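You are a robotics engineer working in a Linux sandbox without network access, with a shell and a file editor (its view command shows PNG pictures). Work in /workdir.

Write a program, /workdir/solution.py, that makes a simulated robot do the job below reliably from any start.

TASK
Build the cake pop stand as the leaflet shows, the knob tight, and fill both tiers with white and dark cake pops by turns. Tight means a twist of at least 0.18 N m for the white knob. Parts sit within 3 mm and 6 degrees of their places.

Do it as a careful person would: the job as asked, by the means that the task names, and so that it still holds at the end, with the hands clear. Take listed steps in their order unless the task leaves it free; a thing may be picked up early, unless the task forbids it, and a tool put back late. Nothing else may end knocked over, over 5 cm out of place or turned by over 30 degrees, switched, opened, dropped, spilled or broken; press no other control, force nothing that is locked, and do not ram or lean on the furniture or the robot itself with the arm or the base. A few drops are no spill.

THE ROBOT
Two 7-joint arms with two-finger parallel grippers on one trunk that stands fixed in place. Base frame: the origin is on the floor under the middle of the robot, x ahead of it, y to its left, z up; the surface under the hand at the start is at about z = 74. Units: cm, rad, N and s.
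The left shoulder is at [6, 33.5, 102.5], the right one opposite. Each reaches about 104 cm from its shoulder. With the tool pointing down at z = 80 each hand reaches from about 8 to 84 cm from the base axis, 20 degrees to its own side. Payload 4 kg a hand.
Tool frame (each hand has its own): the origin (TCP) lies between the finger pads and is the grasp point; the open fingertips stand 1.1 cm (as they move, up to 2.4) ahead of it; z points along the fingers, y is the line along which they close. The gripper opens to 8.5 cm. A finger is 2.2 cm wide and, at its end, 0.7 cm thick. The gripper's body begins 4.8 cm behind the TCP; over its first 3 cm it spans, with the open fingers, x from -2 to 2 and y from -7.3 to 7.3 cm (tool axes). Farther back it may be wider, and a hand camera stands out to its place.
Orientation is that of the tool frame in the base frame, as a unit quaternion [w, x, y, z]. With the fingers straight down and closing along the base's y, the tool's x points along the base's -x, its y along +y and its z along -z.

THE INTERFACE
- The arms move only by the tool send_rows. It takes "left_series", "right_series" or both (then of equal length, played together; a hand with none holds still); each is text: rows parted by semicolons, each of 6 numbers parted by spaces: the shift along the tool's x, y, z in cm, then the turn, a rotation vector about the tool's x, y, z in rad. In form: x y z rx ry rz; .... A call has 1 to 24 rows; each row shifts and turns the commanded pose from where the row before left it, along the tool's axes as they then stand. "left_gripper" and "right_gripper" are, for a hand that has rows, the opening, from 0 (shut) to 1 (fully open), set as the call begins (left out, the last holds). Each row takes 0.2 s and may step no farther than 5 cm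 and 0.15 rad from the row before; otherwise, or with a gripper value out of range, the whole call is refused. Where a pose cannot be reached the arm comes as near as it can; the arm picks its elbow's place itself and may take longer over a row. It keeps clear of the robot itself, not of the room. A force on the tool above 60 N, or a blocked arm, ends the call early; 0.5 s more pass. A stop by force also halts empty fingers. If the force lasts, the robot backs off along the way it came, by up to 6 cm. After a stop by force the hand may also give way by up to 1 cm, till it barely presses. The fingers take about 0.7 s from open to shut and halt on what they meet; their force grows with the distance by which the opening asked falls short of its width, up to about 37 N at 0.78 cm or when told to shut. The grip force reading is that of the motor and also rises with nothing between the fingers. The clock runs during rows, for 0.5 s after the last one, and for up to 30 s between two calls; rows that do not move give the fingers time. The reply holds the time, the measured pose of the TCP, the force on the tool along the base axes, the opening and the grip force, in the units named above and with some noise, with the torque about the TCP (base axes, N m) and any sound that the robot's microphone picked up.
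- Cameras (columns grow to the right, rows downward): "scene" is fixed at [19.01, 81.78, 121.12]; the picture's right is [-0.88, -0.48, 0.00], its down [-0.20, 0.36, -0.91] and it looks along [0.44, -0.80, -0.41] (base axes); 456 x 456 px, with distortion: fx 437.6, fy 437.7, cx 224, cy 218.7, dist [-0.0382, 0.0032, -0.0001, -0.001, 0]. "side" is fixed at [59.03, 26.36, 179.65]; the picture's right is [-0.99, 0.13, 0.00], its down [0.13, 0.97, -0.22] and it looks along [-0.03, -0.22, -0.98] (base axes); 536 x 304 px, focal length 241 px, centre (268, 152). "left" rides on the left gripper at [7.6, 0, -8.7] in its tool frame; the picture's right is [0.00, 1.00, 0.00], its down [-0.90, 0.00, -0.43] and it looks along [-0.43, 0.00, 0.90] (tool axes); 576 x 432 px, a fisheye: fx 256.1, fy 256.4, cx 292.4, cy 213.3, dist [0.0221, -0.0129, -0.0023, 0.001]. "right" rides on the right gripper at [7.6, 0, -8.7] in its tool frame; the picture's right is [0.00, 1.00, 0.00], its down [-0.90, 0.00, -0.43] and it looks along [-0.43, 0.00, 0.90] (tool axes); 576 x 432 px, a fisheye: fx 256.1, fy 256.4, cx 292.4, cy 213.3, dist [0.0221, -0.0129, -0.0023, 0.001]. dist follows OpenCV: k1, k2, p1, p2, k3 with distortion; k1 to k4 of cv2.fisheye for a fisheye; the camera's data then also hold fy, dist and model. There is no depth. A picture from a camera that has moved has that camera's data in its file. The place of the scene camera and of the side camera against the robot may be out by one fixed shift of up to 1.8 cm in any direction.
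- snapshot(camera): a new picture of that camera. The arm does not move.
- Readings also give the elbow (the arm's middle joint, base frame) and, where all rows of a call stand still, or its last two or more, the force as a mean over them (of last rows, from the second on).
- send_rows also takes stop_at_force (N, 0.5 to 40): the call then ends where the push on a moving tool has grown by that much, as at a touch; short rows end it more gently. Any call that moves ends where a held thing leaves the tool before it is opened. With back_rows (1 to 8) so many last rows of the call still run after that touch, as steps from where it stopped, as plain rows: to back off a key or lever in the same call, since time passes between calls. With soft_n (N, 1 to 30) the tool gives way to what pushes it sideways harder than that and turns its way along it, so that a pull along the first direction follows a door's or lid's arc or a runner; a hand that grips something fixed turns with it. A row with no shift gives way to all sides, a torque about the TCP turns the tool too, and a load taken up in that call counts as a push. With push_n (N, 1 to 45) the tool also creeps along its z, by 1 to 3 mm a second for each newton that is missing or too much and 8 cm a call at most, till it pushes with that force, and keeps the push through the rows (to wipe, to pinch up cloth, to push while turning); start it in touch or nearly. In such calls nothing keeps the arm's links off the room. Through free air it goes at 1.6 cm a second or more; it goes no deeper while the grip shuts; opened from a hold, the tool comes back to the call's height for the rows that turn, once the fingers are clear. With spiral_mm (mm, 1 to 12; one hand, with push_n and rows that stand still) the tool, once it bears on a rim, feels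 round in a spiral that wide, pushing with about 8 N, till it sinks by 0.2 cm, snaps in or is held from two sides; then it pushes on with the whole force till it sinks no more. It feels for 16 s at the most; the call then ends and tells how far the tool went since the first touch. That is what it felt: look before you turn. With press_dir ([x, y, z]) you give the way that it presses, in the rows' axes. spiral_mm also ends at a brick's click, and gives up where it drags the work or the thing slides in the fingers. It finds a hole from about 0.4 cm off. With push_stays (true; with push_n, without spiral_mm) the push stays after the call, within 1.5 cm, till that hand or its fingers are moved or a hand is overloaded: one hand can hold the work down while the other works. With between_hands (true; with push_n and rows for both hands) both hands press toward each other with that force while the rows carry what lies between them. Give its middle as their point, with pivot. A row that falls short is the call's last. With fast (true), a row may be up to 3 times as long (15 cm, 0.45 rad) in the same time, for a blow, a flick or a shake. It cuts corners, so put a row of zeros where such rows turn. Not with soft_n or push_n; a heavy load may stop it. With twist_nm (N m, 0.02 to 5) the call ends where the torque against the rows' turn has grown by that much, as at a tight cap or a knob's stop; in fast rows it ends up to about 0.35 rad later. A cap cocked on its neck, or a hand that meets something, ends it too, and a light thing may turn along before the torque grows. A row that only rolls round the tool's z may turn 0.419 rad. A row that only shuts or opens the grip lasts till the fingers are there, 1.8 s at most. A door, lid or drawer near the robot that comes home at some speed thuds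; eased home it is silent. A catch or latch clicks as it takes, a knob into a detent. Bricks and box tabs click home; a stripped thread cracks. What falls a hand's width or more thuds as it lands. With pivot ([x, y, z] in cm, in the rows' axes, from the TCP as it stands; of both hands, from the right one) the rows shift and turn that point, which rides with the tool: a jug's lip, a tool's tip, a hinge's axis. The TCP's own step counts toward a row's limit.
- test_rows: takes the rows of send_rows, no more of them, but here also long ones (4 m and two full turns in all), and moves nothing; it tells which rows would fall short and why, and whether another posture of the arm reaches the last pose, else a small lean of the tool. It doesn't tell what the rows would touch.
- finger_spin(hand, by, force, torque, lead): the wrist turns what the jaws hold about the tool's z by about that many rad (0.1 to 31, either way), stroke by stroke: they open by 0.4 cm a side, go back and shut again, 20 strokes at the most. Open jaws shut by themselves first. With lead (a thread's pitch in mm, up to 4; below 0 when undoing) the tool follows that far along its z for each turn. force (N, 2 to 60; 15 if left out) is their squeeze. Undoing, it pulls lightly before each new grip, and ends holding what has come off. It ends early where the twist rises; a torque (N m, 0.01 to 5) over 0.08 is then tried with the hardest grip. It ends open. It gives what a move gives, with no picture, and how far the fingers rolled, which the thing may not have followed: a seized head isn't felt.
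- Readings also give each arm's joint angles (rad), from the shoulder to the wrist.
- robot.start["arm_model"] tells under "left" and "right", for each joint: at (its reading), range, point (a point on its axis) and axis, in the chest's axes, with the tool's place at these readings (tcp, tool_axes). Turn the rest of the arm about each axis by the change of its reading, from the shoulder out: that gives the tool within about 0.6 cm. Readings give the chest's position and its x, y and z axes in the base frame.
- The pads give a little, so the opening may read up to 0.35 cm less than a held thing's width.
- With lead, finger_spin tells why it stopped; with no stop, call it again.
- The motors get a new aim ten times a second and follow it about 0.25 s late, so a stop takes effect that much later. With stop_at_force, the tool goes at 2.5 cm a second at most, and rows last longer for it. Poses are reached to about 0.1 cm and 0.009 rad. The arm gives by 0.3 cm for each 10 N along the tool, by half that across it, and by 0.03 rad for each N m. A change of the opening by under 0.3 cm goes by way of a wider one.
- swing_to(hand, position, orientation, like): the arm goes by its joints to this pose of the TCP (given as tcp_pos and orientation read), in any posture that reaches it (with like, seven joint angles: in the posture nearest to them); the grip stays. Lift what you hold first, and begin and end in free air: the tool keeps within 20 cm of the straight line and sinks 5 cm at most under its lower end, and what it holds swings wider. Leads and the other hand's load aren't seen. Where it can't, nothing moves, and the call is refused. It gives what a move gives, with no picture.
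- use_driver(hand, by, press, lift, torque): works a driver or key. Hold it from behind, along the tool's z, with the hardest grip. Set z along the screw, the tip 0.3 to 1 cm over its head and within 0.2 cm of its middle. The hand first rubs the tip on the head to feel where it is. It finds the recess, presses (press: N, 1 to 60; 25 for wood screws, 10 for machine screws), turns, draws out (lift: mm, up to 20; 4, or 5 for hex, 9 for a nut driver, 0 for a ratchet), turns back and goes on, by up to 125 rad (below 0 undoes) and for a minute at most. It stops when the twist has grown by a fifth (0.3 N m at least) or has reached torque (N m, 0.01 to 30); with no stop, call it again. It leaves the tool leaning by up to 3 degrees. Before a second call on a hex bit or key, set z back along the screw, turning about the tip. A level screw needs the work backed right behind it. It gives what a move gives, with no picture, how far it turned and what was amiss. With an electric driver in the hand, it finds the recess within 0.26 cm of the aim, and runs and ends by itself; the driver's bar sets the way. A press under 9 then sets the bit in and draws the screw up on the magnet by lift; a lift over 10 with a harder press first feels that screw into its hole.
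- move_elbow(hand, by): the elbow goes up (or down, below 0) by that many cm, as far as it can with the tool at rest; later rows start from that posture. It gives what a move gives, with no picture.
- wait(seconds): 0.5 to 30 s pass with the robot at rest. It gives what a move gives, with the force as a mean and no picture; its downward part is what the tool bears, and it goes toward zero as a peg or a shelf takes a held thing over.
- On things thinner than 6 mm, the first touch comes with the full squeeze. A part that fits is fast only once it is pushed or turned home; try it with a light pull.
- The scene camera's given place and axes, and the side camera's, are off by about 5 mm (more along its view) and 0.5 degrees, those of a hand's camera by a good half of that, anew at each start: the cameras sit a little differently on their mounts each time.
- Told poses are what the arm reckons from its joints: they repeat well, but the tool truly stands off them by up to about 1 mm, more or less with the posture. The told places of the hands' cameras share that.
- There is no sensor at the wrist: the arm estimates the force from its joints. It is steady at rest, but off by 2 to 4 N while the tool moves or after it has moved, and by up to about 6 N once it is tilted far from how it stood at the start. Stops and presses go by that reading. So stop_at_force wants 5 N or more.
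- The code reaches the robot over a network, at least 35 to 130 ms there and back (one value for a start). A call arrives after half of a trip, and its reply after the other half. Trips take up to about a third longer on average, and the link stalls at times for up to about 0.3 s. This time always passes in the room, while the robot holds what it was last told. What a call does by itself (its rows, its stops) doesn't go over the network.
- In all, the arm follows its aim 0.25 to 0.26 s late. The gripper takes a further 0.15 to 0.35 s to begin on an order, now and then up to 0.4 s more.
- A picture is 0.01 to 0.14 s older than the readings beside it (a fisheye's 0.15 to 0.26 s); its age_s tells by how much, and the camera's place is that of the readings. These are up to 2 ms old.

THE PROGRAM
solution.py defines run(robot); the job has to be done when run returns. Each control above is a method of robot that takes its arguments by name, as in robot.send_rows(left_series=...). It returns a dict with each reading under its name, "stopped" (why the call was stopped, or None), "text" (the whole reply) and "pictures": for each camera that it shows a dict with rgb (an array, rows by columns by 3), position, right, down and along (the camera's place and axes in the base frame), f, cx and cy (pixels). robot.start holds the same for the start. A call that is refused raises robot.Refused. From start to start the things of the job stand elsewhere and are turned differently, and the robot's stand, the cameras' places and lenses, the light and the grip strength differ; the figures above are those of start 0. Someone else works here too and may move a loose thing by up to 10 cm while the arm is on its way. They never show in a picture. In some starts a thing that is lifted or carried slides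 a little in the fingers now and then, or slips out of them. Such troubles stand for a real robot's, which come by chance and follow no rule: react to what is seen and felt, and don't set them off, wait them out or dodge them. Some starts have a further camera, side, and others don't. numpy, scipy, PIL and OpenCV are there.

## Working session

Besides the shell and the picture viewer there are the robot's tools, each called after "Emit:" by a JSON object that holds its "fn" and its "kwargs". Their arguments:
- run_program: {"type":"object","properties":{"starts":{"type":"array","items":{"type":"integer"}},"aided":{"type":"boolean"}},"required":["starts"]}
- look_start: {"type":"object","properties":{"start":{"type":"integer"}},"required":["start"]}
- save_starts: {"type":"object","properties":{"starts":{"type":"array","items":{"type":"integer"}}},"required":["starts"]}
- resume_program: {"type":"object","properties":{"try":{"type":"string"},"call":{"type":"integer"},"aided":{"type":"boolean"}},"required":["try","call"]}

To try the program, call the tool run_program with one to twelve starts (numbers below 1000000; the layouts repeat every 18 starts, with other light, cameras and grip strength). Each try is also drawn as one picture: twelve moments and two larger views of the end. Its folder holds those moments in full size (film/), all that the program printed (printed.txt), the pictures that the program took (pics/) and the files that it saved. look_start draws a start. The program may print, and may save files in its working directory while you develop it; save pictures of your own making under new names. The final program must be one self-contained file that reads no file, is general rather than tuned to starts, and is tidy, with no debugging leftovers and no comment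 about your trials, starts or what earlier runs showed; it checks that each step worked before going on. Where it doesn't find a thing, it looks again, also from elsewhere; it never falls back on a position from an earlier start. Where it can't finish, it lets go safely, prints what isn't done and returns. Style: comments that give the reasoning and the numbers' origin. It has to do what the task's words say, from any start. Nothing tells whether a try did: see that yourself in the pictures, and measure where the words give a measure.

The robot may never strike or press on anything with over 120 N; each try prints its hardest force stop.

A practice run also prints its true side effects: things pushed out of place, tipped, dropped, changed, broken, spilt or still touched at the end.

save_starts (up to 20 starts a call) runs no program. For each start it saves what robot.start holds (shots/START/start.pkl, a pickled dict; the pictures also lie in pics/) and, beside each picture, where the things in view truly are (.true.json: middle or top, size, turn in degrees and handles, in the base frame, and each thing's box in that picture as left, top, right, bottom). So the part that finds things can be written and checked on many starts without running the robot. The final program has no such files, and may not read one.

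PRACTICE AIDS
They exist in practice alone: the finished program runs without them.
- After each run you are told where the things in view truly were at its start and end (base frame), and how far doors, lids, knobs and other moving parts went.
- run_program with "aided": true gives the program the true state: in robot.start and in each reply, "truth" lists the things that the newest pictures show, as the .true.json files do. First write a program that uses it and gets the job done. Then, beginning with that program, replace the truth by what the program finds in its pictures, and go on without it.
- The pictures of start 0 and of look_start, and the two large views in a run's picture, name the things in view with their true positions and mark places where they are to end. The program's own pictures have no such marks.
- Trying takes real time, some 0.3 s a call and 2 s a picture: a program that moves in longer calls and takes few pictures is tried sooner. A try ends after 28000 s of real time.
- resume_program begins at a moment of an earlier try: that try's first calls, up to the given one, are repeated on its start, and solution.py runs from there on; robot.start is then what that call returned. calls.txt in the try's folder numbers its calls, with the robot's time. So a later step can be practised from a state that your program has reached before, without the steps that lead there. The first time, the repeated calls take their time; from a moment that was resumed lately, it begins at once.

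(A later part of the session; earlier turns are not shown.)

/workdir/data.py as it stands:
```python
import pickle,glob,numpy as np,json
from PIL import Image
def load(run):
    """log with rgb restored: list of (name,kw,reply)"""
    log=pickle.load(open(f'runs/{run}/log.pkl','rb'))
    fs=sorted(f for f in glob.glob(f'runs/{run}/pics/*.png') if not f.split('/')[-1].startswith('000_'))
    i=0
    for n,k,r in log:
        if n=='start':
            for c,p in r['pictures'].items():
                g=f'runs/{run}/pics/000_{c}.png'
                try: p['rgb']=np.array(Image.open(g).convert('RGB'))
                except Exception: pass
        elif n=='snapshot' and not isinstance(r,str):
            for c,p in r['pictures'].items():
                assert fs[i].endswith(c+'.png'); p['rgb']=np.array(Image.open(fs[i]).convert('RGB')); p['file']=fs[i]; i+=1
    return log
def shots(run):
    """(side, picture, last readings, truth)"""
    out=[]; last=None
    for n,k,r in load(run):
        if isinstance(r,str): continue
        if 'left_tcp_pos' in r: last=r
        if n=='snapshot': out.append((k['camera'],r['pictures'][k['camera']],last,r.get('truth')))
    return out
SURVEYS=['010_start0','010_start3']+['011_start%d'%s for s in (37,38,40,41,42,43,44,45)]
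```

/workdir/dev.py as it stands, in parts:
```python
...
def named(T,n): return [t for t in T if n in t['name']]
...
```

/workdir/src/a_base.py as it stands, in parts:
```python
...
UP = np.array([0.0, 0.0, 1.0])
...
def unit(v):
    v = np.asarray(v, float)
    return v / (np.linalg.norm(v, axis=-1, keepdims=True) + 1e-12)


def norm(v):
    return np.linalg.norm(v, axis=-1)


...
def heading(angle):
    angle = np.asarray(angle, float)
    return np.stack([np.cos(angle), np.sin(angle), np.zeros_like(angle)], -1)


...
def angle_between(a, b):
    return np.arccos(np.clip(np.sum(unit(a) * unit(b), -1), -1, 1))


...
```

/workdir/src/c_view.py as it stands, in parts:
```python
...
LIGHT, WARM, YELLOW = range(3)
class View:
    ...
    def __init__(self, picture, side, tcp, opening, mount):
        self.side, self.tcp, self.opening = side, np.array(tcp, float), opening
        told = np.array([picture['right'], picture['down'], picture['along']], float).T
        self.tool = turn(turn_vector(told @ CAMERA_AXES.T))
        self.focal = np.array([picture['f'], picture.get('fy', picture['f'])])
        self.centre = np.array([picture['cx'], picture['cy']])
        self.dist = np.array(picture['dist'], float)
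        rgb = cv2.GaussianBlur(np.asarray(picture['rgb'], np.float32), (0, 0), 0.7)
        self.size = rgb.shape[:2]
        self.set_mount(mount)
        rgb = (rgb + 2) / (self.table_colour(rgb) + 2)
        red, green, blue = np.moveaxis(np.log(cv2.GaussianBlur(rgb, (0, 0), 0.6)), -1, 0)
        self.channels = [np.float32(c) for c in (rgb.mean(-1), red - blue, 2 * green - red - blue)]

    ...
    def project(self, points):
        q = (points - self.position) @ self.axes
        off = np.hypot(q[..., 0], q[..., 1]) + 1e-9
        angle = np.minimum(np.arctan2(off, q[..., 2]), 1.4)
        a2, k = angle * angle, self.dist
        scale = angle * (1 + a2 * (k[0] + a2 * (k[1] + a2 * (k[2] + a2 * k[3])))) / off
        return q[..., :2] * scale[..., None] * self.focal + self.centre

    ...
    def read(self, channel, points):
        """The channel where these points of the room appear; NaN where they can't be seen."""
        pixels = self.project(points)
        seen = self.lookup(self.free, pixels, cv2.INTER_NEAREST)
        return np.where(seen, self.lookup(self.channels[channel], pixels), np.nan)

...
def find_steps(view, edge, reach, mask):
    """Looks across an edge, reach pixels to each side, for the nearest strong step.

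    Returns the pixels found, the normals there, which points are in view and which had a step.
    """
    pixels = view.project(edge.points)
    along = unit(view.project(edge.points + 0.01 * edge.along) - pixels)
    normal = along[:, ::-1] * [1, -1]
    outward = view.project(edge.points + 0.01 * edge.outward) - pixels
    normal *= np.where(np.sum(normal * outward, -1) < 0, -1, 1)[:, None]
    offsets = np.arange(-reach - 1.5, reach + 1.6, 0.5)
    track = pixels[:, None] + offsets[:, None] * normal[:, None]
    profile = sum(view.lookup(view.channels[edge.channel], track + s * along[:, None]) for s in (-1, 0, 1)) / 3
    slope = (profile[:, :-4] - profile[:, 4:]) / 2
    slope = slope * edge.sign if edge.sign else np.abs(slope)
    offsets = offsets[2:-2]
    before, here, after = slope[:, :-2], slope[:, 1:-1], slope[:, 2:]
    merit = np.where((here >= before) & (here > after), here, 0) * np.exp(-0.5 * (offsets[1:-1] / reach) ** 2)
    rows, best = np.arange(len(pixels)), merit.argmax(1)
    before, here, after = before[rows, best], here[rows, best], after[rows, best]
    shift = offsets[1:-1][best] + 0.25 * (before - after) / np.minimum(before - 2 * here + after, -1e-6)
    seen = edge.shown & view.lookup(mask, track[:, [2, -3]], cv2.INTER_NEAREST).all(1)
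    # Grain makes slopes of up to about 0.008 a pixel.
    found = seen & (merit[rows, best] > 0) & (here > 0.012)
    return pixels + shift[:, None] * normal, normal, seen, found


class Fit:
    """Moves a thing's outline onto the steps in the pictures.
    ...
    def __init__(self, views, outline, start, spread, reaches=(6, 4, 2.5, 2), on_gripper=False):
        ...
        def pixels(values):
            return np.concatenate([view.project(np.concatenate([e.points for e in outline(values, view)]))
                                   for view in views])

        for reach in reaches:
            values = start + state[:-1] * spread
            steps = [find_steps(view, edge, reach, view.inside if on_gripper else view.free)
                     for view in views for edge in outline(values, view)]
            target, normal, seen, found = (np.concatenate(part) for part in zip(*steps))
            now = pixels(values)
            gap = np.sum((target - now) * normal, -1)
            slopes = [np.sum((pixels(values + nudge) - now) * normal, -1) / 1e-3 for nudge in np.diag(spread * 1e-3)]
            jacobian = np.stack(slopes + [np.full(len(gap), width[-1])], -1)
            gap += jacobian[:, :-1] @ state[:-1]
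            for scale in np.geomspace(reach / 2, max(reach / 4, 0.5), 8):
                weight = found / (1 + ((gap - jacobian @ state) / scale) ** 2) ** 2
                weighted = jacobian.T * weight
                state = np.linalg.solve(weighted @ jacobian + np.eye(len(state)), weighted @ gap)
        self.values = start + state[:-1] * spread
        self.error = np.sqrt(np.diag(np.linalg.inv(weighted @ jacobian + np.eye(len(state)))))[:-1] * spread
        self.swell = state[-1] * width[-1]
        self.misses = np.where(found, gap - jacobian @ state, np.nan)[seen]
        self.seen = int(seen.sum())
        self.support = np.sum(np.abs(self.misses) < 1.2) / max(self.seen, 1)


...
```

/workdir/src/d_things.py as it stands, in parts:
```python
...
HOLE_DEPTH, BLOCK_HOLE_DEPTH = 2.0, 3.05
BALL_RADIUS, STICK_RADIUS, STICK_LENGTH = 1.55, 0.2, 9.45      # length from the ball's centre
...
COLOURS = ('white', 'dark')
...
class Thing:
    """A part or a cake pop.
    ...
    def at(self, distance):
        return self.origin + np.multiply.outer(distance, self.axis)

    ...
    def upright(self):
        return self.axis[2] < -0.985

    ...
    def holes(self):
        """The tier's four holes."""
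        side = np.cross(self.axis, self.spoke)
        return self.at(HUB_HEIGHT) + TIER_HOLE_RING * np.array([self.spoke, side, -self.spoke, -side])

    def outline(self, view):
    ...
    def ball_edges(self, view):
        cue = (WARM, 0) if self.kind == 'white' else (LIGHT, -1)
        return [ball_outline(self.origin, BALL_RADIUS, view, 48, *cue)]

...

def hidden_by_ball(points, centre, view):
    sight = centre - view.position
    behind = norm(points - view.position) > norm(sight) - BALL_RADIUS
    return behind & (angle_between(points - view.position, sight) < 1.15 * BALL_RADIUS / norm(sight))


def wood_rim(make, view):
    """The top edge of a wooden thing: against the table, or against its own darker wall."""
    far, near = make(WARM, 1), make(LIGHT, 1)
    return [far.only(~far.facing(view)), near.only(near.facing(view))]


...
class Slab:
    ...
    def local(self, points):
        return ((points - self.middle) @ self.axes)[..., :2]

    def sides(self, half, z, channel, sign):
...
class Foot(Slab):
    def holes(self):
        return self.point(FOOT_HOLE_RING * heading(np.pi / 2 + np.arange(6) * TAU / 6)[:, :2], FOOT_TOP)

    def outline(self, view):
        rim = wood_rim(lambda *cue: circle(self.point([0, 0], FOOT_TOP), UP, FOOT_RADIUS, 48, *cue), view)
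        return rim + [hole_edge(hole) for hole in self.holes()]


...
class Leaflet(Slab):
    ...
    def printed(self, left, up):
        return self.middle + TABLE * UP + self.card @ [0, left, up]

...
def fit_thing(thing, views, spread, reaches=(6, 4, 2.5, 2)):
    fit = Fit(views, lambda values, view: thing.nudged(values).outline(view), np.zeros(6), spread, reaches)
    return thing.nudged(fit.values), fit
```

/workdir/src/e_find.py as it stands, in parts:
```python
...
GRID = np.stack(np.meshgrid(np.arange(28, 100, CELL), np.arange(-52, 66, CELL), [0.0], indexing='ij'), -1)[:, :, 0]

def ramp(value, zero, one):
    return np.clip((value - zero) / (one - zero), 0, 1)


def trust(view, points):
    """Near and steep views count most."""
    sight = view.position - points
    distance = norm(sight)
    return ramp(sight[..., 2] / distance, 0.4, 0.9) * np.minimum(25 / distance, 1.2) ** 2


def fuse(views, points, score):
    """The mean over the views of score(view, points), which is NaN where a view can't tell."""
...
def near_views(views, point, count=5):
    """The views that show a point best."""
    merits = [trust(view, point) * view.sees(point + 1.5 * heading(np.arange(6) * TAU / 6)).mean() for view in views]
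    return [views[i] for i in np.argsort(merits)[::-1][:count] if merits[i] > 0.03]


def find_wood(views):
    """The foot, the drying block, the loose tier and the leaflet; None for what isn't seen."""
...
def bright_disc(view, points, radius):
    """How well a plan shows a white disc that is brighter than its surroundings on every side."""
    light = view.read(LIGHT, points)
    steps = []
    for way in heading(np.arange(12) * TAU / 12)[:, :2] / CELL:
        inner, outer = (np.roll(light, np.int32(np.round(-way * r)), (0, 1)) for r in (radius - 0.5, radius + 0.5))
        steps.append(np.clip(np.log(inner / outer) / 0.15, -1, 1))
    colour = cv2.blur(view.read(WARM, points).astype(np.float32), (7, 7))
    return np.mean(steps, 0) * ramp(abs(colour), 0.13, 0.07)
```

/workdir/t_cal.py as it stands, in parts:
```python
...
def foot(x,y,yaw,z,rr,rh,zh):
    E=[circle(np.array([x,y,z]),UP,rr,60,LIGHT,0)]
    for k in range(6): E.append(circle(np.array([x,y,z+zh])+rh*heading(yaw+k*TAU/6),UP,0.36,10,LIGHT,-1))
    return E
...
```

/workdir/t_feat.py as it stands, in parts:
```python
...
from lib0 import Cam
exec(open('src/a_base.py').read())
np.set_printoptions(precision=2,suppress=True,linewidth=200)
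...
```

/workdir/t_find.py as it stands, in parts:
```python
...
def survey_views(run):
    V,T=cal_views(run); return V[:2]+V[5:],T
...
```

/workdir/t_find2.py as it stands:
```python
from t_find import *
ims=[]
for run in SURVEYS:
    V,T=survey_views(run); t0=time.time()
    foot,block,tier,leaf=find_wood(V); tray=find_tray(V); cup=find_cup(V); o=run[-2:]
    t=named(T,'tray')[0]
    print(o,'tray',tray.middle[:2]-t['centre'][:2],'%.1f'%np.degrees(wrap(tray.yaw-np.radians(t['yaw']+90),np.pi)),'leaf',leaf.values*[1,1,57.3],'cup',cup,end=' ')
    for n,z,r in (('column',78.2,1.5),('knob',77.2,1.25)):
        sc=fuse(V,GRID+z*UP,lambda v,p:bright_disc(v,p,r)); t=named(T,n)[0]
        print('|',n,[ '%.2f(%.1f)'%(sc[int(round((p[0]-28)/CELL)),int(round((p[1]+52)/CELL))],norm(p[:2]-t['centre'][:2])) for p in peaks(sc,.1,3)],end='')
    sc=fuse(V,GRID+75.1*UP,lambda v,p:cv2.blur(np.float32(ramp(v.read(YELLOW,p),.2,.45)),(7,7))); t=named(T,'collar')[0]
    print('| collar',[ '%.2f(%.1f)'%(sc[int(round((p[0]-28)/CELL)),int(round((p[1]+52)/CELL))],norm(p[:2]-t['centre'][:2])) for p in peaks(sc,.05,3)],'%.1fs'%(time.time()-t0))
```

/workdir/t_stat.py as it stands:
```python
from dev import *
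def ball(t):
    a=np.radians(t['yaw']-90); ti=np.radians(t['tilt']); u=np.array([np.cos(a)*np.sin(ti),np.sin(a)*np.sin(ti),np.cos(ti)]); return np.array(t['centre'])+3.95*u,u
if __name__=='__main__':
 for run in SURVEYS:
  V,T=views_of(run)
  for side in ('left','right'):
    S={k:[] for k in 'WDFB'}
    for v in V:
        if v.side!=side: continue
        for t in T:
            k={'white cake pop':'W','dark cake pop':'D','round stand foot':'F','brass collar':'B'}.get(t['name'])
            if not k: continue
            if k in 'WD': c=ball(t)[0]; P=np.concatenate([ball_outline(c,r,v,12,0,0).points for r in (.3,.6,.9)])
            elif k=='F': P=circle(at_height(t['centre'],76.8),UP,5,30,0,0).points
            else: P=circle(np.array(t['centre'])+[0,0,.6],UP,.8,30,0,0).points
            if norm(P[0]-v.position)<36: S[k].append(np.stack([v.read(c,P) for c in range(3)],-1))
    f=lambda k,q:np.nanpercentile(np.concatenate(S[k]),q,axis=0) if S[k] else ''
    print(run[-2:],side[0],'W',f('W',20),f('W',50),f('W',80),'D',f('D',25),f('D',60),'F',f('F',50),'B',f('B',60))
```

```bash
cd /workdir; sed -i 's/colour = cv2.blur(view.read(WARM, points).astype(np.float32), (7, 7))/colour = ndimage.gaussian_filter(view.read(WARM, points), 2, truncate=2)/' src/e_find.py; sed -i 's/cv2.blur(np.float32(ramp(v.read(YELLOW,p),.2,.45)),(7,7))/ndimage.gaussian_filter(ramp(v.read(YELLOW,p),.2,.45),3,truncate=2)/' t_find2.py; python t_find2.py 2>&1 | tr -d "'" | cut -d'|' -f2-
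```

```text
 column [0.95(0.3), 0.76(11.1), 0.51(15.2)]| knob [0.92(0.5), 0.63(11.9), 0.46(20.0)]| collar [0.62(0.3)] 2.5s
 column [0.92(0.1), 0.55(17.6), 0.54(40.4)]| knob [0.96(0.2), 0.69(18.7), 0.51(36.3)]| collar [0.66(0.1)] 2.4s
 column [0.94(0.2), 0.64(20.2), 0.43(5.2)]| knob [0.94(0.5), 0.62(21.1), 0.48(31.0)]| collar [0.67(0.1), 0.07(31.4)] 2.5s
 column [0.91(0.3), 0.68(4.7), 0.44(32.8)]| knob [0.94(0.4), 0.73(6.3), 0.51(30.5)]| collar [0.58(0.1)] 2.5s
 column [0.94(0.2), 0.64(8.5), 0.47(22.9)]| knob [0.93(0.4), 0.66(9.5), 0.55(45.3)]| collar [0.67(0.1)] 2.4s
 column [0.94(0.2), 0.76(17.8), 0.48(5.5)]| knob [0.92(0.4), 0.71(18.7), 0.48(15.6)]| collar [0.57(0.2)] 2.5s
 column [0.93(0.1), 0.69(18.9), 0.51(40.8)]| knob [0.95(0.4), 0.63(19.3), 0.53(27.8)]| collar [0.68(0.1)] 2.4s
 column [0.91(0.2), 0.78(23.5), 0.64(4.5)]| knob [0.91(0.5), 0.73(23.5), 0.62(20.7)]| collar [0.57(0.1)] 2.1s
 column [0.91(0.3), 0.62(8.9), 0.45(17.7)]| knob [0.93(0.2), 0.63(8.7), 0.46(21.7)]| collar [0.64(0.2)] 2.2s
 column [0.86(0.1), 0.64(27.8), 0.50(40.7)]| knob [0.94(0.4), 0.56(28.3), 0.52(24.7)]| collar [0.61(0.2)] 2.1s
```

```bash
cd /workdir; python - <<'E'
s=open('src/c_view.py').read()
s=s.replace('''    Returns the pixels found, the normals there, which points are in view and which had a step.
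''','''    Returns the pixels found, the normals there, which points are in view and how clear
    each step is, from 0 to 1.
''')
s=s.replace('''    # Grain makes slopes of up to about 0.008 a pixel.
    found = seen & (merit[rows, best] > 0) & (here > 0.012)
    return pixels + shift[:, None] * normal, normal, seen, found''','''    # Grain makes slopes of up to about 0.008 a pixel.
    clarity = seen * (merit[rows, best] > 0) * ramp(here, 0.006, 0.025)
    return pixels + shift[:, None] * normal, normal, seen, clarity''')
s=s.replace("target, normal, seen, found =","target, normal, seen, clarity =").replace("weight = found /","weight = clarity /")
s=s.replace('''        self.misses = np.where(found, gap - jacobian @ state, np.nan)[seen]
        self.seen = int(seen.sum())
        self.support = np.sum(np.abs(self.misses) < 1.2) / max(self.seen, 1)''','''        self.misses = np.where(clarity, gap - jacobian @ state, np.nan)[seen]
        self.seen = int(seen.sum())
        self.support = np.sum(clarity * (abs(gap - jacobian @ state) < 1.2)) / max(self.seen, 1)''')
open('src/c_view.py','w').write(s)
s=open('src/e_find.py').read()
r='''def ramp(value, zero, one):
    return np.clip((value - zero) / (one - zero), 0, 1)


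'''
s=s.replace(r,'')
open('src/a_base.py','a').write('\n\n'+r.rstrip()+'\n')
s+='''

BALL_SIZES = np.geomspace(7, 36, 10)        # radii in pixels


def ball_maps(view):
    """For white and for dark, and for each of BALL_SIZES: how much each pixel looks like a ball's middle."""
    light, warm, yellow = view.channels
    cream = ramp(warm, 0.04, 0.10) * ramp(warm, 0.42, 0.28) * ramp(light, 0.35, 0.5)
    # A dark ball is taken together with its white swirl.
    brown = ramp(light, 0.58, 0.42) * ramp(warm, 0.1, 0.2) * ramp(yellow, 0.09, 0.03)
    brown = cv2.morphologyEx(np.float32(brown), cv2.MORPH_CLOSE, cv2.getStructuringElement(cv2.MORPH_ELLIPSE, (7, 7)))
    maps = np.zeros((2, len(BALL_SIZES)) + view.size, np.float32)
    for i, size in enumerate(BALL_SIZES):
        reach = int(1.5 * size)
        distance = np.hypot(*np.mgrid[-reach:reach + 1, -reach:reach + 1]) / size
        inside, ring = distance < 0.95, (distance > 1.15) & (distance < 1.5)
        kernel = np.float32(inside / inside.sum() - ring / ring.sum())
        shows = cv2.filter2D(np.float32(view.free), -1, np.float32(inside / inside.sum())) > 0.85
        for j, plane in enumerate((cream * (1 - brown), brown)):
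            maps[j, i] = np.where(shows, cv2.filter2D(np.float32(plane * view.free), -1, kernel), np.nan)
    return maps


def ball_votes(view, points):
    """Both colours' scores for a ball at each point; NaN out of view."""
    if view.ball_maps is None:
        view.ball_maps = np.float16(ball_maps(view))
    column, row = np.int32(view.project(points).round()).T
    size = view.focal[0] * BALL_RADIUS / norm(points - view.position)
    level = np.int32(np.interp(size, BALL_SIZES, np.arange(len(BALL_SIZES))).round())
    return np.float32(view.ball_maps[:, level, row.clip(0, view.size[0] - 1), column.clip(0, view.size[1] - 1)])


def find_balls(views, room, counts):
    """Up to counts[colour] balls, as (colour, centre); room(points) is the free space round points.

    A ball has to show at the same place in the room, and in the right size, from two
    sides.  Once it is found, the pixels it covers no longer vote, so that rays through two
    different balls can't make up a third.
    """
    layers = []
    for z in np.arange(TABLE + BALL_RADIUS, TIER_TOP + STICK_LENGTH, 0.7):
        points = GRID[::2, ::2].reshape(-1, 3) + z * UP
        liked = sum(np.nan_to_num(ball_votes(view, points)).max(0) > 0.25 for view in views)
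        layers.append(points[liked >= 2])
    points = np.concatenate(layers)
    points = points[room(points) > BALL_RADIUS - 0.7]
    votes = np.array([ball_votes(view, points) for view in views])
    weights = np.array([trust(view, points) + 0.05 for view in views]) * np.isfinite(votes[:, 0])
    votes, wanted, balls = np.nan_to_num(votes), np.array([counts[colour] for colour in COLOURS]), []
    while wanted.any() and len(points):
        score = np.sum(votes * weights[:, None], 0) / (weights.sum(0) + 0.5)
        score *= (np.sum((votes > 0.25) & (weights[:, None] > 0), 0) >= 2) & (wanted[:, None] > 0)
        colour, best = np.unravel_index(score.argmax(), score.shape)
        if score[colour, best] < 0.17:
            break
        centre = points[best]
        balls.append((COLOURS[colour], centre, score[colour, best]))
        wanted[colour] -= 1
        weights[:, norm(points - centre) < 2.3] = 0
        for i, view in enumerate(views):
            sight = centre - view.position
            weights[i, angle_between(points - view.position, sight) < 1.2 * BALL_RADIUS / norm(sight)] = 0
    return balls


def directions(count):
    """Unit vectors spread evenly over the sphere."""
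    z = np.linspace(-1, 1, count)
    return heading(np.arange(count) * np.pi * (3 - np.sqrt(5))) * np.sqrt(1 - z * z)[:, None] + z[:, None] * UP


def stick_scores(views, centre, axes):
    """For each axis, how well a thin white line runs that way from a ball."""
    points = centre + np.linspace(2.1, STICK_LENGTH - 0.3, 12)[:, None] * axes[:, None]

    def ridge(view, points):
        aside = 0.5 * unit(np.cross(axes[:, None], points - view.position))
        light, warm = ([view.read(channel, points + side * aside) for side in (0, 1, -1)] for channel in (LIGHT, WARM))
        brighter = np.log(light[0] / np.maximum(*light[1:]))
        whiter = np.minimum(*warm[1:]) - warm[0]
        value = np.clip(np.maximum(brighter / 0.08, whiter / 0.15), -0.3, 1)
        return np.where(hidden_by_ball(points, centre, view), np.nan, value)

    return fuse(views, points, ridge).mean(1)


def find_stick(views, centre, room):
    """The axis of the stick on a ball, and its score."""
    axes = directions(6000)
    tips = centre + STICK_LENGTH * axes
    # Sticks end above the table, and go into wood only at the holes, nearly upright.
    free = room(centre + np.linspace(2, STICK_LENGTH, 6)[:, None] * axes[:, None]).min(1) > -0.3
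    axes = axes[(free | (axes[:, 2] < -0.98)) & (tips[:, 2] > TABLE - 0.4)]
    scores = stick_scores(views, centre, axes)
    return axes[scores.argmax()], scores.max()


def find_pops(views, room, counts):
    pops = []
    for colour, centre, s0 in find_balls(views, room, counts):
        near = near_views(views, centre)
        fit = Fit(near, lambda origin, view: Thing(colour, origin).ball_edges(view), centre, [0.4] * 3)
        axis, score = find_stick(near, fit.values, room)
        pop, f2 = fit_thing(Thing(colour, fit.values, axis), near, [0.2] * 3 + [0.04] * 3, (2.5, 2))
        pop.dbg = (s0, fit.support, score, f2.support)
        pops.append(pop)
    return pops
'''
open('src/e_find.py','w').write(s)
s=open('src/c_view.py').read()
s=s.replace("        self.size = rgb.shape[:2]\n","        self.size, self.ball_maps = rgb.shape[:2], None\n")
open('src/c_view.py','w').write(s)
E
cat > t_pops.py <<'E'
from t_find import *
from t_stat import ball
def mkroom(foot,block,leaf):
    def room(P):
        d=P[...,2]-TABLE
        d=np.minimum(d,np.maximum(norm((P-foot.middle)[...,:2])-FOOT_RADIUS,P[...,2]-FOOT_TOP))
        d=np.minimum(d,np.maximum((abs(block.local(P))-BLOCK_HALF).max(-1),P[...,2]-BLOCK_TOP))
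        q=(P-leaf.printed(0,0))@leaf.card
        return np.minimum(d,np.maximum(-q[...,0],abs(q[...,1])-21))
    return room
if __name__=='__main__':
  for run in sys.argv[1:] or SURVEYS:
    V,T=survey_views(run); foot,block,tier,leaf=find_wood(V); t0=time.time()
    P=find_pops(V,mkroom(foot,block,leaf),{'white':6,'dark':6}); print(run,'%.1fs'%(time.time()-t0),len(P))
    TP=[(t['name'][:4],*ball(t)) for t in named(T,'cake pop')]; used=set(); st=[]
    for p in P:
        k=min(range(len(TP)),key=lambda k:norm(TP[k][1]-p.origin)); n,c,u=TP[k]; e=p.origin-c; a=np.degrees(angle_between(u,-p.axis))
        if norm(e)<1.5: used.add(k)
        if norm(e)<.35 and a<4 and n==p.kind[:4]: st.append([*e,a,*p.dbg])
        else: print('   ',p.kind,p.origin,p.axis,'err',e,'%.0f'%a,np.array(p.dbg))
    st=np.array(st); print('    ok',len(st),'mean',st.mean(0)[:4],'min',st.min(0)[4:],'missed',[TP[k][:2] for k in range(len(TP)) if k not in used])
E
python t_pops.py 2>&1
```

```text
/workdir/t_pops.py:21: RuntimeWarning: Mean of empty slice.
  st=np.array(st); print('    ok',len(st),'mean',st.mean(0)[:4],'min',st.min(0)[4:],'missed',[TP[k][:2] for k in range(len(TP)) if k not in used])
numpy/_core/_methods.py:144: RuntimeWarning: invalid value encountered in scalar divide
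  ret = ret.dtype.type(ret / rcount)
010_start0 9.5s 12
    dark [ 69.14 -19.35  83.93] [0.18 0.27 0.94] err [-0.09  0.05 -0.02] 160 [0.75 0.89 0.56 0.71]
    white [ 62.31 -15.84  84.16] [-0.13 -0.99  0.11] err [-0.03  0.06  0.21] 96 [0.74 0.93 0.44 0.75]
    dark [ 69.2  -12.28  83.81] [0.13 0.05 0.99] err [-0.03  0.12 -0.14] 171 [0.74 0.81 0.6  0.62]
    white [ 62.26 -23.08  84.01] [-0.44  0.31  0.84] err [-0.07  0.02  0.06] 148 [0.72 0.86 0.53 0.76]
    dark [ 62.19 -30.03  83.81] [-0.46  0.18  0.87] err [-0.04 -0.03 -0.13] 151 [0.72 0.83 0.5  0.66]
    dark [62.36 -9.   83.75] [-0.62 -0.13  0.77] err [-0.04 -0.   -0.2 ] 141 [0.68 0.78 0.42 0.64]
    white [80.5  15.56 91.21] [-0.37 -0.19  0.91] err [-6.4   3.66 -0.04] 155 [0.48 0.23 0.64 0.28]
    dark [79.54  3.59 79.28] [-0.19  0.26  0.95] err [ -7.36  -8.31 -11.97] 161 [0.21 0.36 0.46 0.31]
    ok 4 mean [-0.08  0.07  0.14  1.91] min [0.62 0.72 0.4  0.72] missed [('cake', array([86.9 , 11.9 , 91.25]))]
010_start3 9.4s 12
    white [ 62.55 -26.2   83.83] [-0.41  0.52  0.75] err [ 0.12 -0.3  -0.12] 139 [0.7  0.8  0.62 0.81]
    dark [ 62.25 -19.07  83.81] [-0.56  0.3   0.77] err [-0.15 -0.07 -0.14] 140 [0.68 0.9  0.79 0.93]
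    dark [ 69.65 -22.8   83.33] [-0.68  0.27  0.68] err [ 0.42 -0.4  -0.62] 134 [0.6  1.   0.83 1.  ]
    white [ 50.28 -19.96  75.79] [-0.41 -0.19  0.89] err [-0.1  -0.05  0.24] 77 [0.58 0.61 0.81 0.67]
    white [ 43.29 -29.15  80.25] [0.13 0.55 0.83] err [0.11 3.16 4.7 ] 80 [0.52 0.41 0.48 0.4 ]
    dark [ 69.2  -29.55  83.79] [-0.57  0.53  0.63] err [-0.03 -0.15 -0.16] 130 [0.51 0.99 0.4  0.81]
    white [ 62.38 -33.33  83.95] [-0.61 -0.1   0.78] err [ 0.05 -0.23  0.  ] 143 [0.5  0.89 0.62 0.7 ]
    dark [ 62.2  -40.24  83.81] [-0.63  0.09  0.77] err [-0.03 -0.24 -0.14] 141 [0.47 0.96 0.65 0.77]
    white [82.3   3.35 85.94] [-0.32  0.36  0.88] err [-4.4   5.15 -5.31] 151 [0.43 0.34 0.72 0.37]
    dark [ 51.89 -19.37  76.87] [-0.19  0.25  0.95] err [1.51 0.54 1.32] 105 [0.24 0.45 0.57 0.29]
    ok 2 mean [-0.13 -0.21  0.03  1.66] min [0.45 0.7  0.53 0.72] missed [('whit', array([ 69.4 , -36.5 ,  83.95])), ('cake', array([86.7 , -1.8 , 91.25]))]
011_start37 9.6s 12
    white [ 67.34 -18.15  84.06] [-0.56 -0.14  0.82] err [ 0.01 -0.05  0.11] 146 [0.74 0.92 0.5  0.82]
    dark [ 60.2  -21.43  83.96] [-0.31 -0.33  0.89] err [-0.03 -0.03  0.01] 154 [0.71 0.78 0.42 0.61]
    dark [67.37 -4.06 83.84] [0.22 0.53 0.82] err [ 0.04  0.04 -0.11] 144 [0.7  0.8  0.42 0.6 ]
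    white [48.63 -2.25 75.69] [-0.4  -0.91 -0.13] err [2.11 7.43 0.14] 157 [0.69 0.79 0.77 0.85]
    dark [ 67.26 -25.09  83.84] [-0.33  0.75  0.57] err [ 0.03 -0.09 -0.11] 125 [0.67 0.82 0.49 0.67]
    dark [74.29 -7.33 83.86] [ 0.1  -0.36  0.93] err [ 0.06  0.07 -0.09] 158 [0.65 0.9  0.25 0.67]
    white [85.45 15.78 90.84] [-0.59 -0.15  0.79] err [-7.35  3.28 -0.41] 142 [0.54 0.38 0.35 0.35]
    dark [84.61  0.74 78.2 ] [-0.24 -0.36  0.9 ] err [10.38  8.14 -5.75] 155 [0.2  0.37 0.38 0.3 ]
    ok 4 mean [-0.    0.05  0.12  2.46] min [0.54 0.82 0.45 0.7 ] missed [('whit', array([46.52, -9.68, 75.55])), ('cake', array([92.8 , 12.5 , 91.25]))]
011_start38 9.6s 12
    white [ 67.42 -18.09  84.01] [-0.55 -0.14  0.82] err [0.09 0.01 0.06] 146 [0.77 0.91 0.55 0.79]
    white [ 61.46 -14.94  79.17] [-0.79 -0.55 -0.27] err [2.54 5.88 0.05] 109 [0.75 0.92 0.88 0.85]
    white [ 67.49 -10.77  84.03] [ 0.26 -0.05  0.96] err [0.15 0.13 0.09] 164 [0.73 0.86 0.55 0.65]
    dark [ 67.22 -25.05  84.02] [-0.32  0.75  0.58] err [-0.01 -0.05  0.07] 126 [0.67 0.82 0.45 0.66]
    dark [67.37 -3.85 83.81] [-0.56 -0.26  0.79] err [-0.03  0.15 -0.14] 142 [0.66 0.78 0.41 0.67]
    dark [74.32 -7.31 83.94] [0.02 0.6  0.8 ] err [ 0.09  0.09 -0.01] 143 [0.65 0.91 0.33 0.74]
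    white [ 74.49 -21.44  84.1 ] [-0.14  0.38  0.91] err [0.09 0.06 0.15] 156 [0.61 0.9  0.4  0.71]
    white [59.59 -0.52 75.9 ] [0.5  0.71 0.5 ] err [-3.32 -5.76  0.39] 117 [0.55 0.51 0.91 0.65]
    white [83.52 15.74 91.09] [-0.49 -0.23  0.84] err [-6.68  3.84 -0.16] 148 [0.51 0.35 0.62 0.29]
    dark [80.73  1.03 78.25] [0.01 0.42 0.91] err [ 6.5   8.43 -5.7 ] 155 [0.22 0.31 0.39 0.27]
    ok 2 mean [0.03 0.01 0.11 1.74] min [0.59 0.95 0.46 0.89] missed [('whit', array([62.92,  5.24, 75.51])), ('whit', array([ 58.92, -20.82,  79.12])), ('cake', array([90.2 , 11.9 , 91.25]))]
011_start40 9.8s 12
    dark [ 49.87 -26.08  75.61] [-0.09  0.42  0.9 ] err [ 0.03 -0.07  0.06] 99 [0.85 0.98 0.58 0.85]
    dark [ 67.15 -20.1   84.02] [-0.65  0.28  0.71] err [-0.08 -0.1   0.07] 136 [0.69 0.95 0.87 0.94]
    white [ 66.95 -13.12  84.41] [-0.83  0.16  0.54] err [-0.38 -0.02  0.46] 123 [0.69 0.85 0.62 0.62]
    dark [67.44  1.09 83.77] [-0.65 -0.2   0.73] err [ 0.04  0.09 -0.18] 137 [0.67 0.91 0.45 0.83]
    white [67.39 -5.82 84.04] [-0.89 -0.1   0.45] err [0.06 0.08 0.09] 118 [0.65 0.86 0.4  0.64]
    white [ 68.6  -15.01  88.77] [-0.77  0.21  0.61] err [ 1.26 -1.91  4.82] 128 [0.63 0.49 0.43 0.41]
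    white [55.61 -3.64 75.84] [-0.24 -0.68  0.69] err [ 0.09 -0.15  0.29] 56 [0.61 0.69 0.92 0.64]
    dark [74.16 -2.41 83.89] [-0.1   0.31  0.94] err [-0.07 -0.01 -0.06] 161 [0.56 0.85 0.48 0.7 ]
    dark [74.25 -9.37 83.83] [-0.    0.81  0.58] err [ 0.02  0.03 -0.12] 126 [0.5  0.94 0.53 0.76]
    white [ 28.8  -20.52  83.38] [0.55 0.24 0.8 ] err [-21.03   5.49   7.83] 63 [0.44 0.28 0.21 0.38]
    dark [56.84 -4.04 77.47] [-0.6  -0.14  0.79] err [ 1.31 -0.54  1.92] 91 [0.22 0.31 0.94 0.43]
    ok 1 mean [ 0.11 -0.02  0.1   1.59] min [0.82 0.94 0.88 0.94] missed [('whit', array([ 74.4 , -16.5 ,  83.95])), ('cake', array([90.3 , 13.1 , 91.25]))]
011_start41 9.1s 12
    white [ 56.58 -12.24  79.36] [-0.94  0.07 -0.33] err [ 1.68 -3.48  0.31] 61 [0.76 0.82 0.89 0.79]
    dark [ 62.2  -29.94  83.73] [-0.42  0.54  0.74] err [-0.03  0.06 -0.22] 138 [0.76 0.78 0.48 0.71]
    dark [ 69.14 -19.21  83.75] [0.18 0.27 0.95] err [-0.1   0.19 -0.2 ] 161 [0.73 0.81 0.32 0.63]
    white [ 62.27 -15.77  84.04] [-0.49 -0.17  0.85] err [-0.06  0.13  0.09] 150 [0.73 0.81 0.47 0.66]
    white [ 62.28 -22.95  83.9 ] [-0.47  0.28  0.84] err [-0.05  0.15 -0.05] 148 [0.73 0.7  0.55 0.63]
    dark [62.1  -9.11 84.04] [-0.63 -0.12  0.77] err [-0.23 -0.01  0.09] 141 [0.71 0.81 0.37 0.62]
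    dark [ 67.28 -14.62  79.06] [ 0.97  0.03 -0.25] err [-0.07 -0.48  0.01] 9 [0.62 0.65 0.6  0.68]
    white [79.53 17.81 90.55] [-0.29 -0.34  0.89] err [-4.87  2.41 -0.7 ] 153 [0.5  0.31 0.29 0.32]
    dark [75.4   4.47 77.64] [-0.09  0.12  0.99] err [ -9.   -10.93 -13.61] 171 [0.21 0.34 0.41 0.33]
    ok 3 mean [-0.08  0.08  0.1   1.78] min [0.58 0.68 0.37 0.61] missed [('whit', array([54.9 , -8.75, 79.05])), ('cake', array([84.4 , 15.4 , 91.25]))]
011_start42 9.4s 12
    white [ 58.   -16.49  83.99] [-0.5   0.22  0.84] err [-0.33  0.16  0.55] 145 [0.82 0.9  0.71 0.82]
    white [ 48.05 -22.78  76.31] [-0.16 -0.96 -0.23] err [-0.16  0.4   0.76] 6 [0.75 0.76 0.79 0.84]
    white [ 66.93 -20.51  84.48] [-0.83  0.38  0.41] err [-0.5   0.39  0.53] 115 [0.69 0.88 0.7  0.63]
    dark [ 67.72 -14.    83.49] [-0.64  0.2   0.74] err [ 0.32  0.   -0.46] 138 [0.58 0.9  0.85 0.91]
    white [ 63.27 -24.71  88.54] [-0.55  0.52  0.66] err [-4.06  3.39  4.59] 132 [0.57 0.7  0.72 0.71]
    dark [ 57.17 -37.87  75.46] [-0.15  0.96  0.22] err [ 0.07  0.04 -0.09] 23 [0.57 0.94 0.73 0.87]
    dark [ 74.2  -17.3   83.93] [-0.74  0.2   0.64] err [-0.03  0.1  -0.02] 131 [0.47 0.99 0.66 0.88]
    white [ 28.74 -20.53  83.42] [-0.5  -0.65 -0.57] err [-19.47   2.64   7.87] 35 [0.45 0.27 0.15 0.33]
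    white [86.46 11.85 85.24] [-0.52 -0.09  0.85] err [-3.84  5.75 -6.01] 148 [0.44 0.46 0.5  0.36]
    dark [ 79.75 -21.31  75.53] [-0.72  0.22  0.66] err [ 0.09  0.09 -0.02] 112 [0.43 0.65 0.39 0.57]
    dark [ 52.36 -25.51  87.79] [-0.25  0.66  0.7 ] err [-5.97 -8.85  4.34] 135 [0.23 0.41 0.51 0.43]
    dark [ 66.84 -34.99  84.39] [-0.71 -0.08  0.7 ] err [-0.39  0.01  0.44] 136 [0.22 0.79 0.73 0.62]
Traceback (most recent call last):
  File "/workdir/t_pops.py", line 21, in <module>
    st=np.array(st); print('    ok',len(st),'mean',st.mean(0)[:4],'min',st.min(0)[4:],'missed',[TP[k][:2] for k in range(len(TP)) if k not in used])
                                                   ~~~~~~~~~~^^^^
IndexError: invalid index to scalar variable.
```

```bash
cd /workdir; python - <<'E'
s=open('src/e_find.py').read()
i=s.index('def stick_scores(')
s=s[:i]+'''def stick_scores(views, centre, axes, balls):
    """For each axis, how well a thin white line runs that way from a ball."""
    points = centre + np.linspace(2.1, STICK_LENGTH - 0.3, 12)[:, None] * axes[:, None]

    def ridge(view, points):
        aside = 0.5 * unit(np.cross(axes[:, None], points - view.position))
        light, warm = ([view.read(channel, points + side * aside) for side in (0, 1, -1)] for channel in (LIGHT, WARM))
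        brighter = np.log(light[0] / np.maximum(*light[1:]))
        whiter = np.minimum(*warm[1:]) - warm[0]
        value = np.clip(np.maximum(brighter / 0.08, whiter / 0.15), -0.3, 1)
        return np.where(over_balls(points, balls, view), np.nan, value)

    return fuse(views, points, ridge).mean(1)


def find_stick(views, centre, balls, room):
    """The axis of the stick on a ball, and its score."""
    axes = directions(6000)
    # A loose stick ends above the table and outside the wood.  It points up only where it
    # leans on the foot or the block, and then by 40 degrees at most.
    free = room(centre + np.linspace(2, STICK_LENGTH, 6)[:, None] * axes[:, None]).min(1) > -0.3
    axes = axes[free & (axes[:, 2] < 0.65)]
    scores = stick_scores(views, centre, axes, balls)
    return axes[scores.argmax()], scores.max()


def fit_ball(colour, centre, views, spread=0.4, reaches=(6, 4, 2.5, 2)):
    return Fit(views, lambda origin, view: Thing(colour, origin).ball_edges(view), centre, np.ones(3) * spread, reaches)


def find_pops(views, room, holes):
    """The cake pops, five of each colour at most.  holes: where one may stand, as (mouth, depth)."""
    balls = []
    for colour, centre, score in find_balls(views, room, 7):
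        fit = fit_ball(colour, centre, near_views(views, centre))
        # Patches of print or shade can pass for a ball's colour, but have no round outline.
        if fit.support > 0.4:
            balls.append((score * fit.support, colour, fit.values))
    balls.sort(key=lambda ball: -ball[0])
    balls = [ball[1:]+ball[:1] for colour in COLOURS for ball in [b for b in balls if b[1] == colour][:5]]
    centres = np.array([centre for _, centre, _ in balls])
    pops = []
    for colour, centre, s0 in balls:
        tips = [mouth - depth * UP for mouth, depth in holes]
        tips = [tip for tip in tips if norm(centre - tip - STICK_LENGTH * UP) < 0.9]
        if tips:
            pops.append(Thing(colour, centre, tips[0] - centre)); pops[-1].dbg=(s0,1,1)
            continue
        near = near_views(views, centre)
        axis, score = find_stick(near, centre, centres, room)
        pop, f2 = fit_thing(Thing(colour, centre, axis), near, [0.1] * 3 + [0.04] * 3, (2.5, 2))
        pop.dbg = (s0, score, f2.support)
        pops.append(pop)
    return pops
'''
s=s.replace('def find_balls(views, room, counts):\n    """Up to counts[colour] balls, as (colour, centre);','def find_balls(views, room, count):\n    """Up to `count` balls of each colour, as (colour, centre, score);')
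s=s.replace("np.array([counts[colour] for colour in COLOURS])","np.array([count, count])")
open('src/e_find.py','w').write(s)
s=open('src/d_things.py').read()
i=s.index('def hidden_by_ball'); j=s.index('def wood_rim')
s=s[:i]+'''def over_balls(points, centres, view):
    """Which points show within the outline of one of these balls, whose swirl would mislead."""
    sights = np.reshape(centres, (-1, 3)) - view.position
    return np.any(unit(points - view.position) @ unit(sights).T > np.cos(1.2 * BALL_RADIUS / norm(sights)), -1)


'''+s[j:]
s=s.replace("hidden_by_ball(","over_balls(")
open('src/d_things.py','w').write(s)
s=open('t_pops.py').read()
i=s.index("if __name__")
s=s[:i]+'''def report(run,P,T):
    TP=[t for t in T if t['name'] in ('white cake pop','dark cake pop')]; used=set(); st=[]
    for p in P:
        k=min(range(len(TP)),key=lambda k:norm(TP[k]['centre']-p.at(3.95))); t=TP[k]; e=p.at(3.95)-t['centre']; a=np.degrees(angle_between(UP,-p.axis))-t['tilt']
        if norm(e)<2.5: used.add(k)
        if norm(e)<.4 and abs(a)<4 and t['name'][:4]==p.kind[:4]: st.append([*e,a,*getattr(p,'dbg',())])
        else: print('   ',p.kind,p.origin,p.axis,'err',e,'%.0f'%a,np.array(getattr(p,'dbg',())))
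    st=np.array(st); print(run,'ok',len(st),'mean',st.mean(0)[:4],'min',st.min(0)[4:],'missed',[TP[k]['centre'] for k in range(len(TP)) if k not in used])
if __name__=='__main__':
  for run in sys.argv[1:] or [r for r in SURVEYS if r[-2:] not in ('t3','40','42')]:
    V,T=survey_views(run); foot,block,tier,leaf=find_wood(V)
    report(run,find_pops(V,mkroom(foot,block,leaf),[(h,BLOCK_HOLE_DEPTH) for h in block.holes()]),T)
  print([t for t in T if 'pop' not in t['name'][-3:] and t['name'].split()[-1] not in ('foot','column','tier','collar','knob','tray','block')])
'''
open('t_pops.py','w').write(s)
E
python t_pops.py 2>&1
```

```text
010_start0 ok 10 mean [-0.06  0.07  0.05  0.56] min [0.45 0.73 0.82] missed []
011_start37 ok 10 mean [-0.01  0.03  0.06  0.38] min [0.44 0.68 0.87] missed []
011_start38 ok 10 mean [0.06 0.07 0.1  0.44] min [0.28 0.45 0.64] missed []
    white [ 56.58 -12.24  79.35] [-0.94  0.07 -0.33] err [-0.24  0.03  0.36] 1 [0.62 0.89 0.79]
011_start41 ok 9 mean [-0.11  0.11  0.04  0.32] min [0.4  0.6  0.68] missed []
011_start43 ok 10 mean [0.05 0.08 0.11 0.01] min [0.42 0.4  0.78] missed []
    white [50.62  6.36 75.81] [ 0.06 -0.99 -0.09] err [-0.02  0.03  0.45] 3 [0.48 0.83 0.84]
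011_start44 ok 9 mean [-0.02  0.08  0.06  0.45] min [0.4  0.67 0.77] missed []
011_start45 ok 10 mean [-0.08  0.11  0.11  0.01] min [0.29 0.59 0.6 ] missed []
[{'name': 'cake pop leaflet', 'centre': [91.1, 17.1, 87.3], 'size': [42.0, 19.3, 26.5], 'yaw': -86.0, 'tilt': 0, 'foot_top_z': [74.0, 100.5]}]
```

```bash
cd /workdir
grep -h -i -A3 "spin\|rolled" runs/00[6-9]_start0/printed.txt | cut -c1-330 | grep -i "roll\|spin" | awk '!s[substr($0,1,40)]++' | head -8; sed -n '/^def run/,$p' runs/009_start0/solution.py | cut -c1-220 | head -50; python - <<'E'
from data import *
L=load('011_start44'); print(L[2][2]['text']); print([k for k in L[2][2]])
E
```

```text
['t: 261.4', 'left_tcp_pos: [58.49, 5.1, 89.62]', 'left_wrist_force: [0.0, 0.5, 0.2]', 'left_mean force: [-0.05, 0.41, 0.1]', 'left_moment: [-0.08, -0.02, -0.09]', 'left_grip_width: 4.14', 'left_grasp_force: 0.0', 'fingers rolled: 2.409', 'strokes: 4', 'stopped: the twist at the wrist rose to the torque asked for'] the twist at 
['t: 281.1', 'left_tcp_pos: [58.56, 5.15, 89.53]', 'left_wrist_force: [-0.3, -2.2, 1.2]', 'left_mean force: [-0.37, -2.14, 0.98]', 'left_moment: [0.27, 0.02, -0.15]', 'left_grip_width: 4.14', 'left_grasp_force: 0.1', 'fingers rolled: 3.002', 'strokes: 3'] None ['stopped', 'text', 't', 'chest position', 'chest axes', 'fingers rol
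0.3 ['stopped: the force on the tool passed its limit at 60 N (the readings are from after the stop); the commanded pose is now the measured one', 'fingers rolled: 0.0', 'strokes: 0'] foot [58.9, 3.3] -104.0 knob-foot 26.0
0.5 ['fingers rolled: 0.0', 'strokes: 0', 'stopped: the jaws are shut, and hold nothing'] foot [58.9, 3.3] -104.0 knob-foot 26.0
0.3 ['fingers rolled: 0.017', 'strokes: 2', 'stopped: the twist at the wrist rose to the torque asked for'] foot [58.6, 5.0] -94.0 knob-foot -21.0 [58.08  4.93 89.18]
0.5 ['fingers rolled: 2.129', 'strokes: 3', 'stopped: it turns too hard, or the strokes slip, at about 0.13 N m'] foot [59.2, 2.8] -109.0 knob-foot -21.0 [57.72  5.16 89.38]
def run(robot):
    st=robot.start
    L=Hand(robot,'left',st); Rr=Hand(robot,'right',st)
    def rel():
        r=robot.snapshot(camera='scene'); d={t['name']:t for t in r['truth']}
        f=d['round stand foot']; return 'foot %s %s knob-foot %s'%(f['centre'][:2],f['yaw'],(d['white knob']['yaw']-f['yaw']+180)%360-180)
    yaw=lambda:Rot.from_matrix(L.R@DOWN.T).as_rotvec()[2]
    R=rz(rad(10))@ry(rad(-45))@DOWN
    P=np.array([58.6-7.3,5.0,76.8])
    tcp=P-R[:,2]*2.4-R[:,0]*1.1
    Rr.go([40,-8,88],R,grip=0); Rr.go(tcp+[0,0,2],R); Rr.go(tcp-[0,0,1],R,stop_at_force=6,step=0.3)
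    Rr.send([np.zeros(6)]*6,push_n=25,push_stays=True,press_dir=[float(v) for v in R.T@[0,0,-1]])
    C=np.array([58.6,5.05,89.2])
    def jo(): return L.q[6]
    def roll(a):
        n=int(abs(a)/0.3)+1; L.send([np.array([0,0,0,0,0,a/n])]*n); L.sync()
    def back(j=-1.0):
        L.sync(); L.send(L.rows([(C,None)]),4.4/8.5); roll(j-jo())
    back(); out=[]
    for i in range(16):
        r=L.send([np.array([0,0,0,0,0,0.075])]*2); out.append(r['left_moment'][2])
    print('baseline',out,jo())
    back(); out=[]
    for i in range(16):
        r=L.send([np.array([0,0,0,0,0,0.075])]*2); out.append(r['left_moment'][2])
    print('baseline',out,jo())
    back(); L.send([np.zeros(6)],0); out=[]
    for i in range(16):
        r=L.send([np.array([0,0,0,0,0,0.075])]*2); out.append(r['left_moment'][2])
    print('loaded  ',out,rel())
    for tw in (0.15,0.2,0.25,0.3,0.4,0.5):
        back(); L.send([np.zeros(6)],0); m0=L.r['left_moment'][2]
        r=L.send([np.array([0,0,0,0,0,0.05])]*20,twist_nm=tw); print(tw,'turned %.2f'%(jo()+1),m0,r['left_moment'],rel())
    back(0)
    for tq in (0.3,0.5):
        r=L.take(robot.finger_spin(hand='left',by=3,force=60,torque=tq,lead=1.25)); print(tq,r['text'].split('\n')[-3:],rel(),L.p)
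    for tw in (0.15,0.2,0.25,0.3,0.4):
        back(0); L.send([np.zeros(6)],0)
        r=L.send([np.array([0,0,0,0,0,-0.03])]*5,twist_nm=tw); print('undo',tw,'turned %.2f'%jo(),r['left_moment'],rel())
t: 4.5
left_tcp_pos: [50.0, 37.95, 99.94]
left_orientation: [0.0, -0.001, 1.0, -0.001]
left_wrist_force: [1.5, -0.3, -1.3]
left_moment: [0.12, 0.14, 0.02]
left_grip_width: 8.51
left_grasp_force: 0.1
left_joint angles: [-0.785, 0.597, -1.114, 1.543, 0.543, 1.344, 2.756]
left_elbow: [21.68, 50.01, 137.6]
right_tcp_pos: [42.03, -39.99, 102.02]
right_orientation: [0.0, -0.001, 1.0, 0.0]
right_wrist_force: [1.0, 2.4, 1.2]
right_moment: [-0.4, -0.02, -0.01]
right_grip_width: 8.51
right_grasp_force: 0.1
right_joint angles: [-0.946, 0.3, -0.967, 1.731, 0.26, 1.246, 3.058]
right_elbow: [12.31, -43.09, 142.8]
left joints allow a turn about the tool's z of: [0.873, -6.283]
chest position: [0.01, -0.0, 102.5]
chest axes: [[1.0, 0.0, 0.0], [0.0, 1.0, 0.0], [0.0, 0.0, 1.0]]
['stopped', 'text', 't', 'left_tcp_pos', 'left_orientation', 'left_wrist_force', 'left_moment', 'left_grip_width', 'left_grasp_force', 'left_joint angles', 'left_elbow', 'right_tcp_pos', 'right_orientation', 'right_wrist_force', 'right_moment', 'right_grip_width', 'right_grasp_force', 'right_joint angles', 'right_elbow', "left joints allow a turn about the tool's z of", 'chest position', 'chest axes', 'truth', 'pictures']
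```

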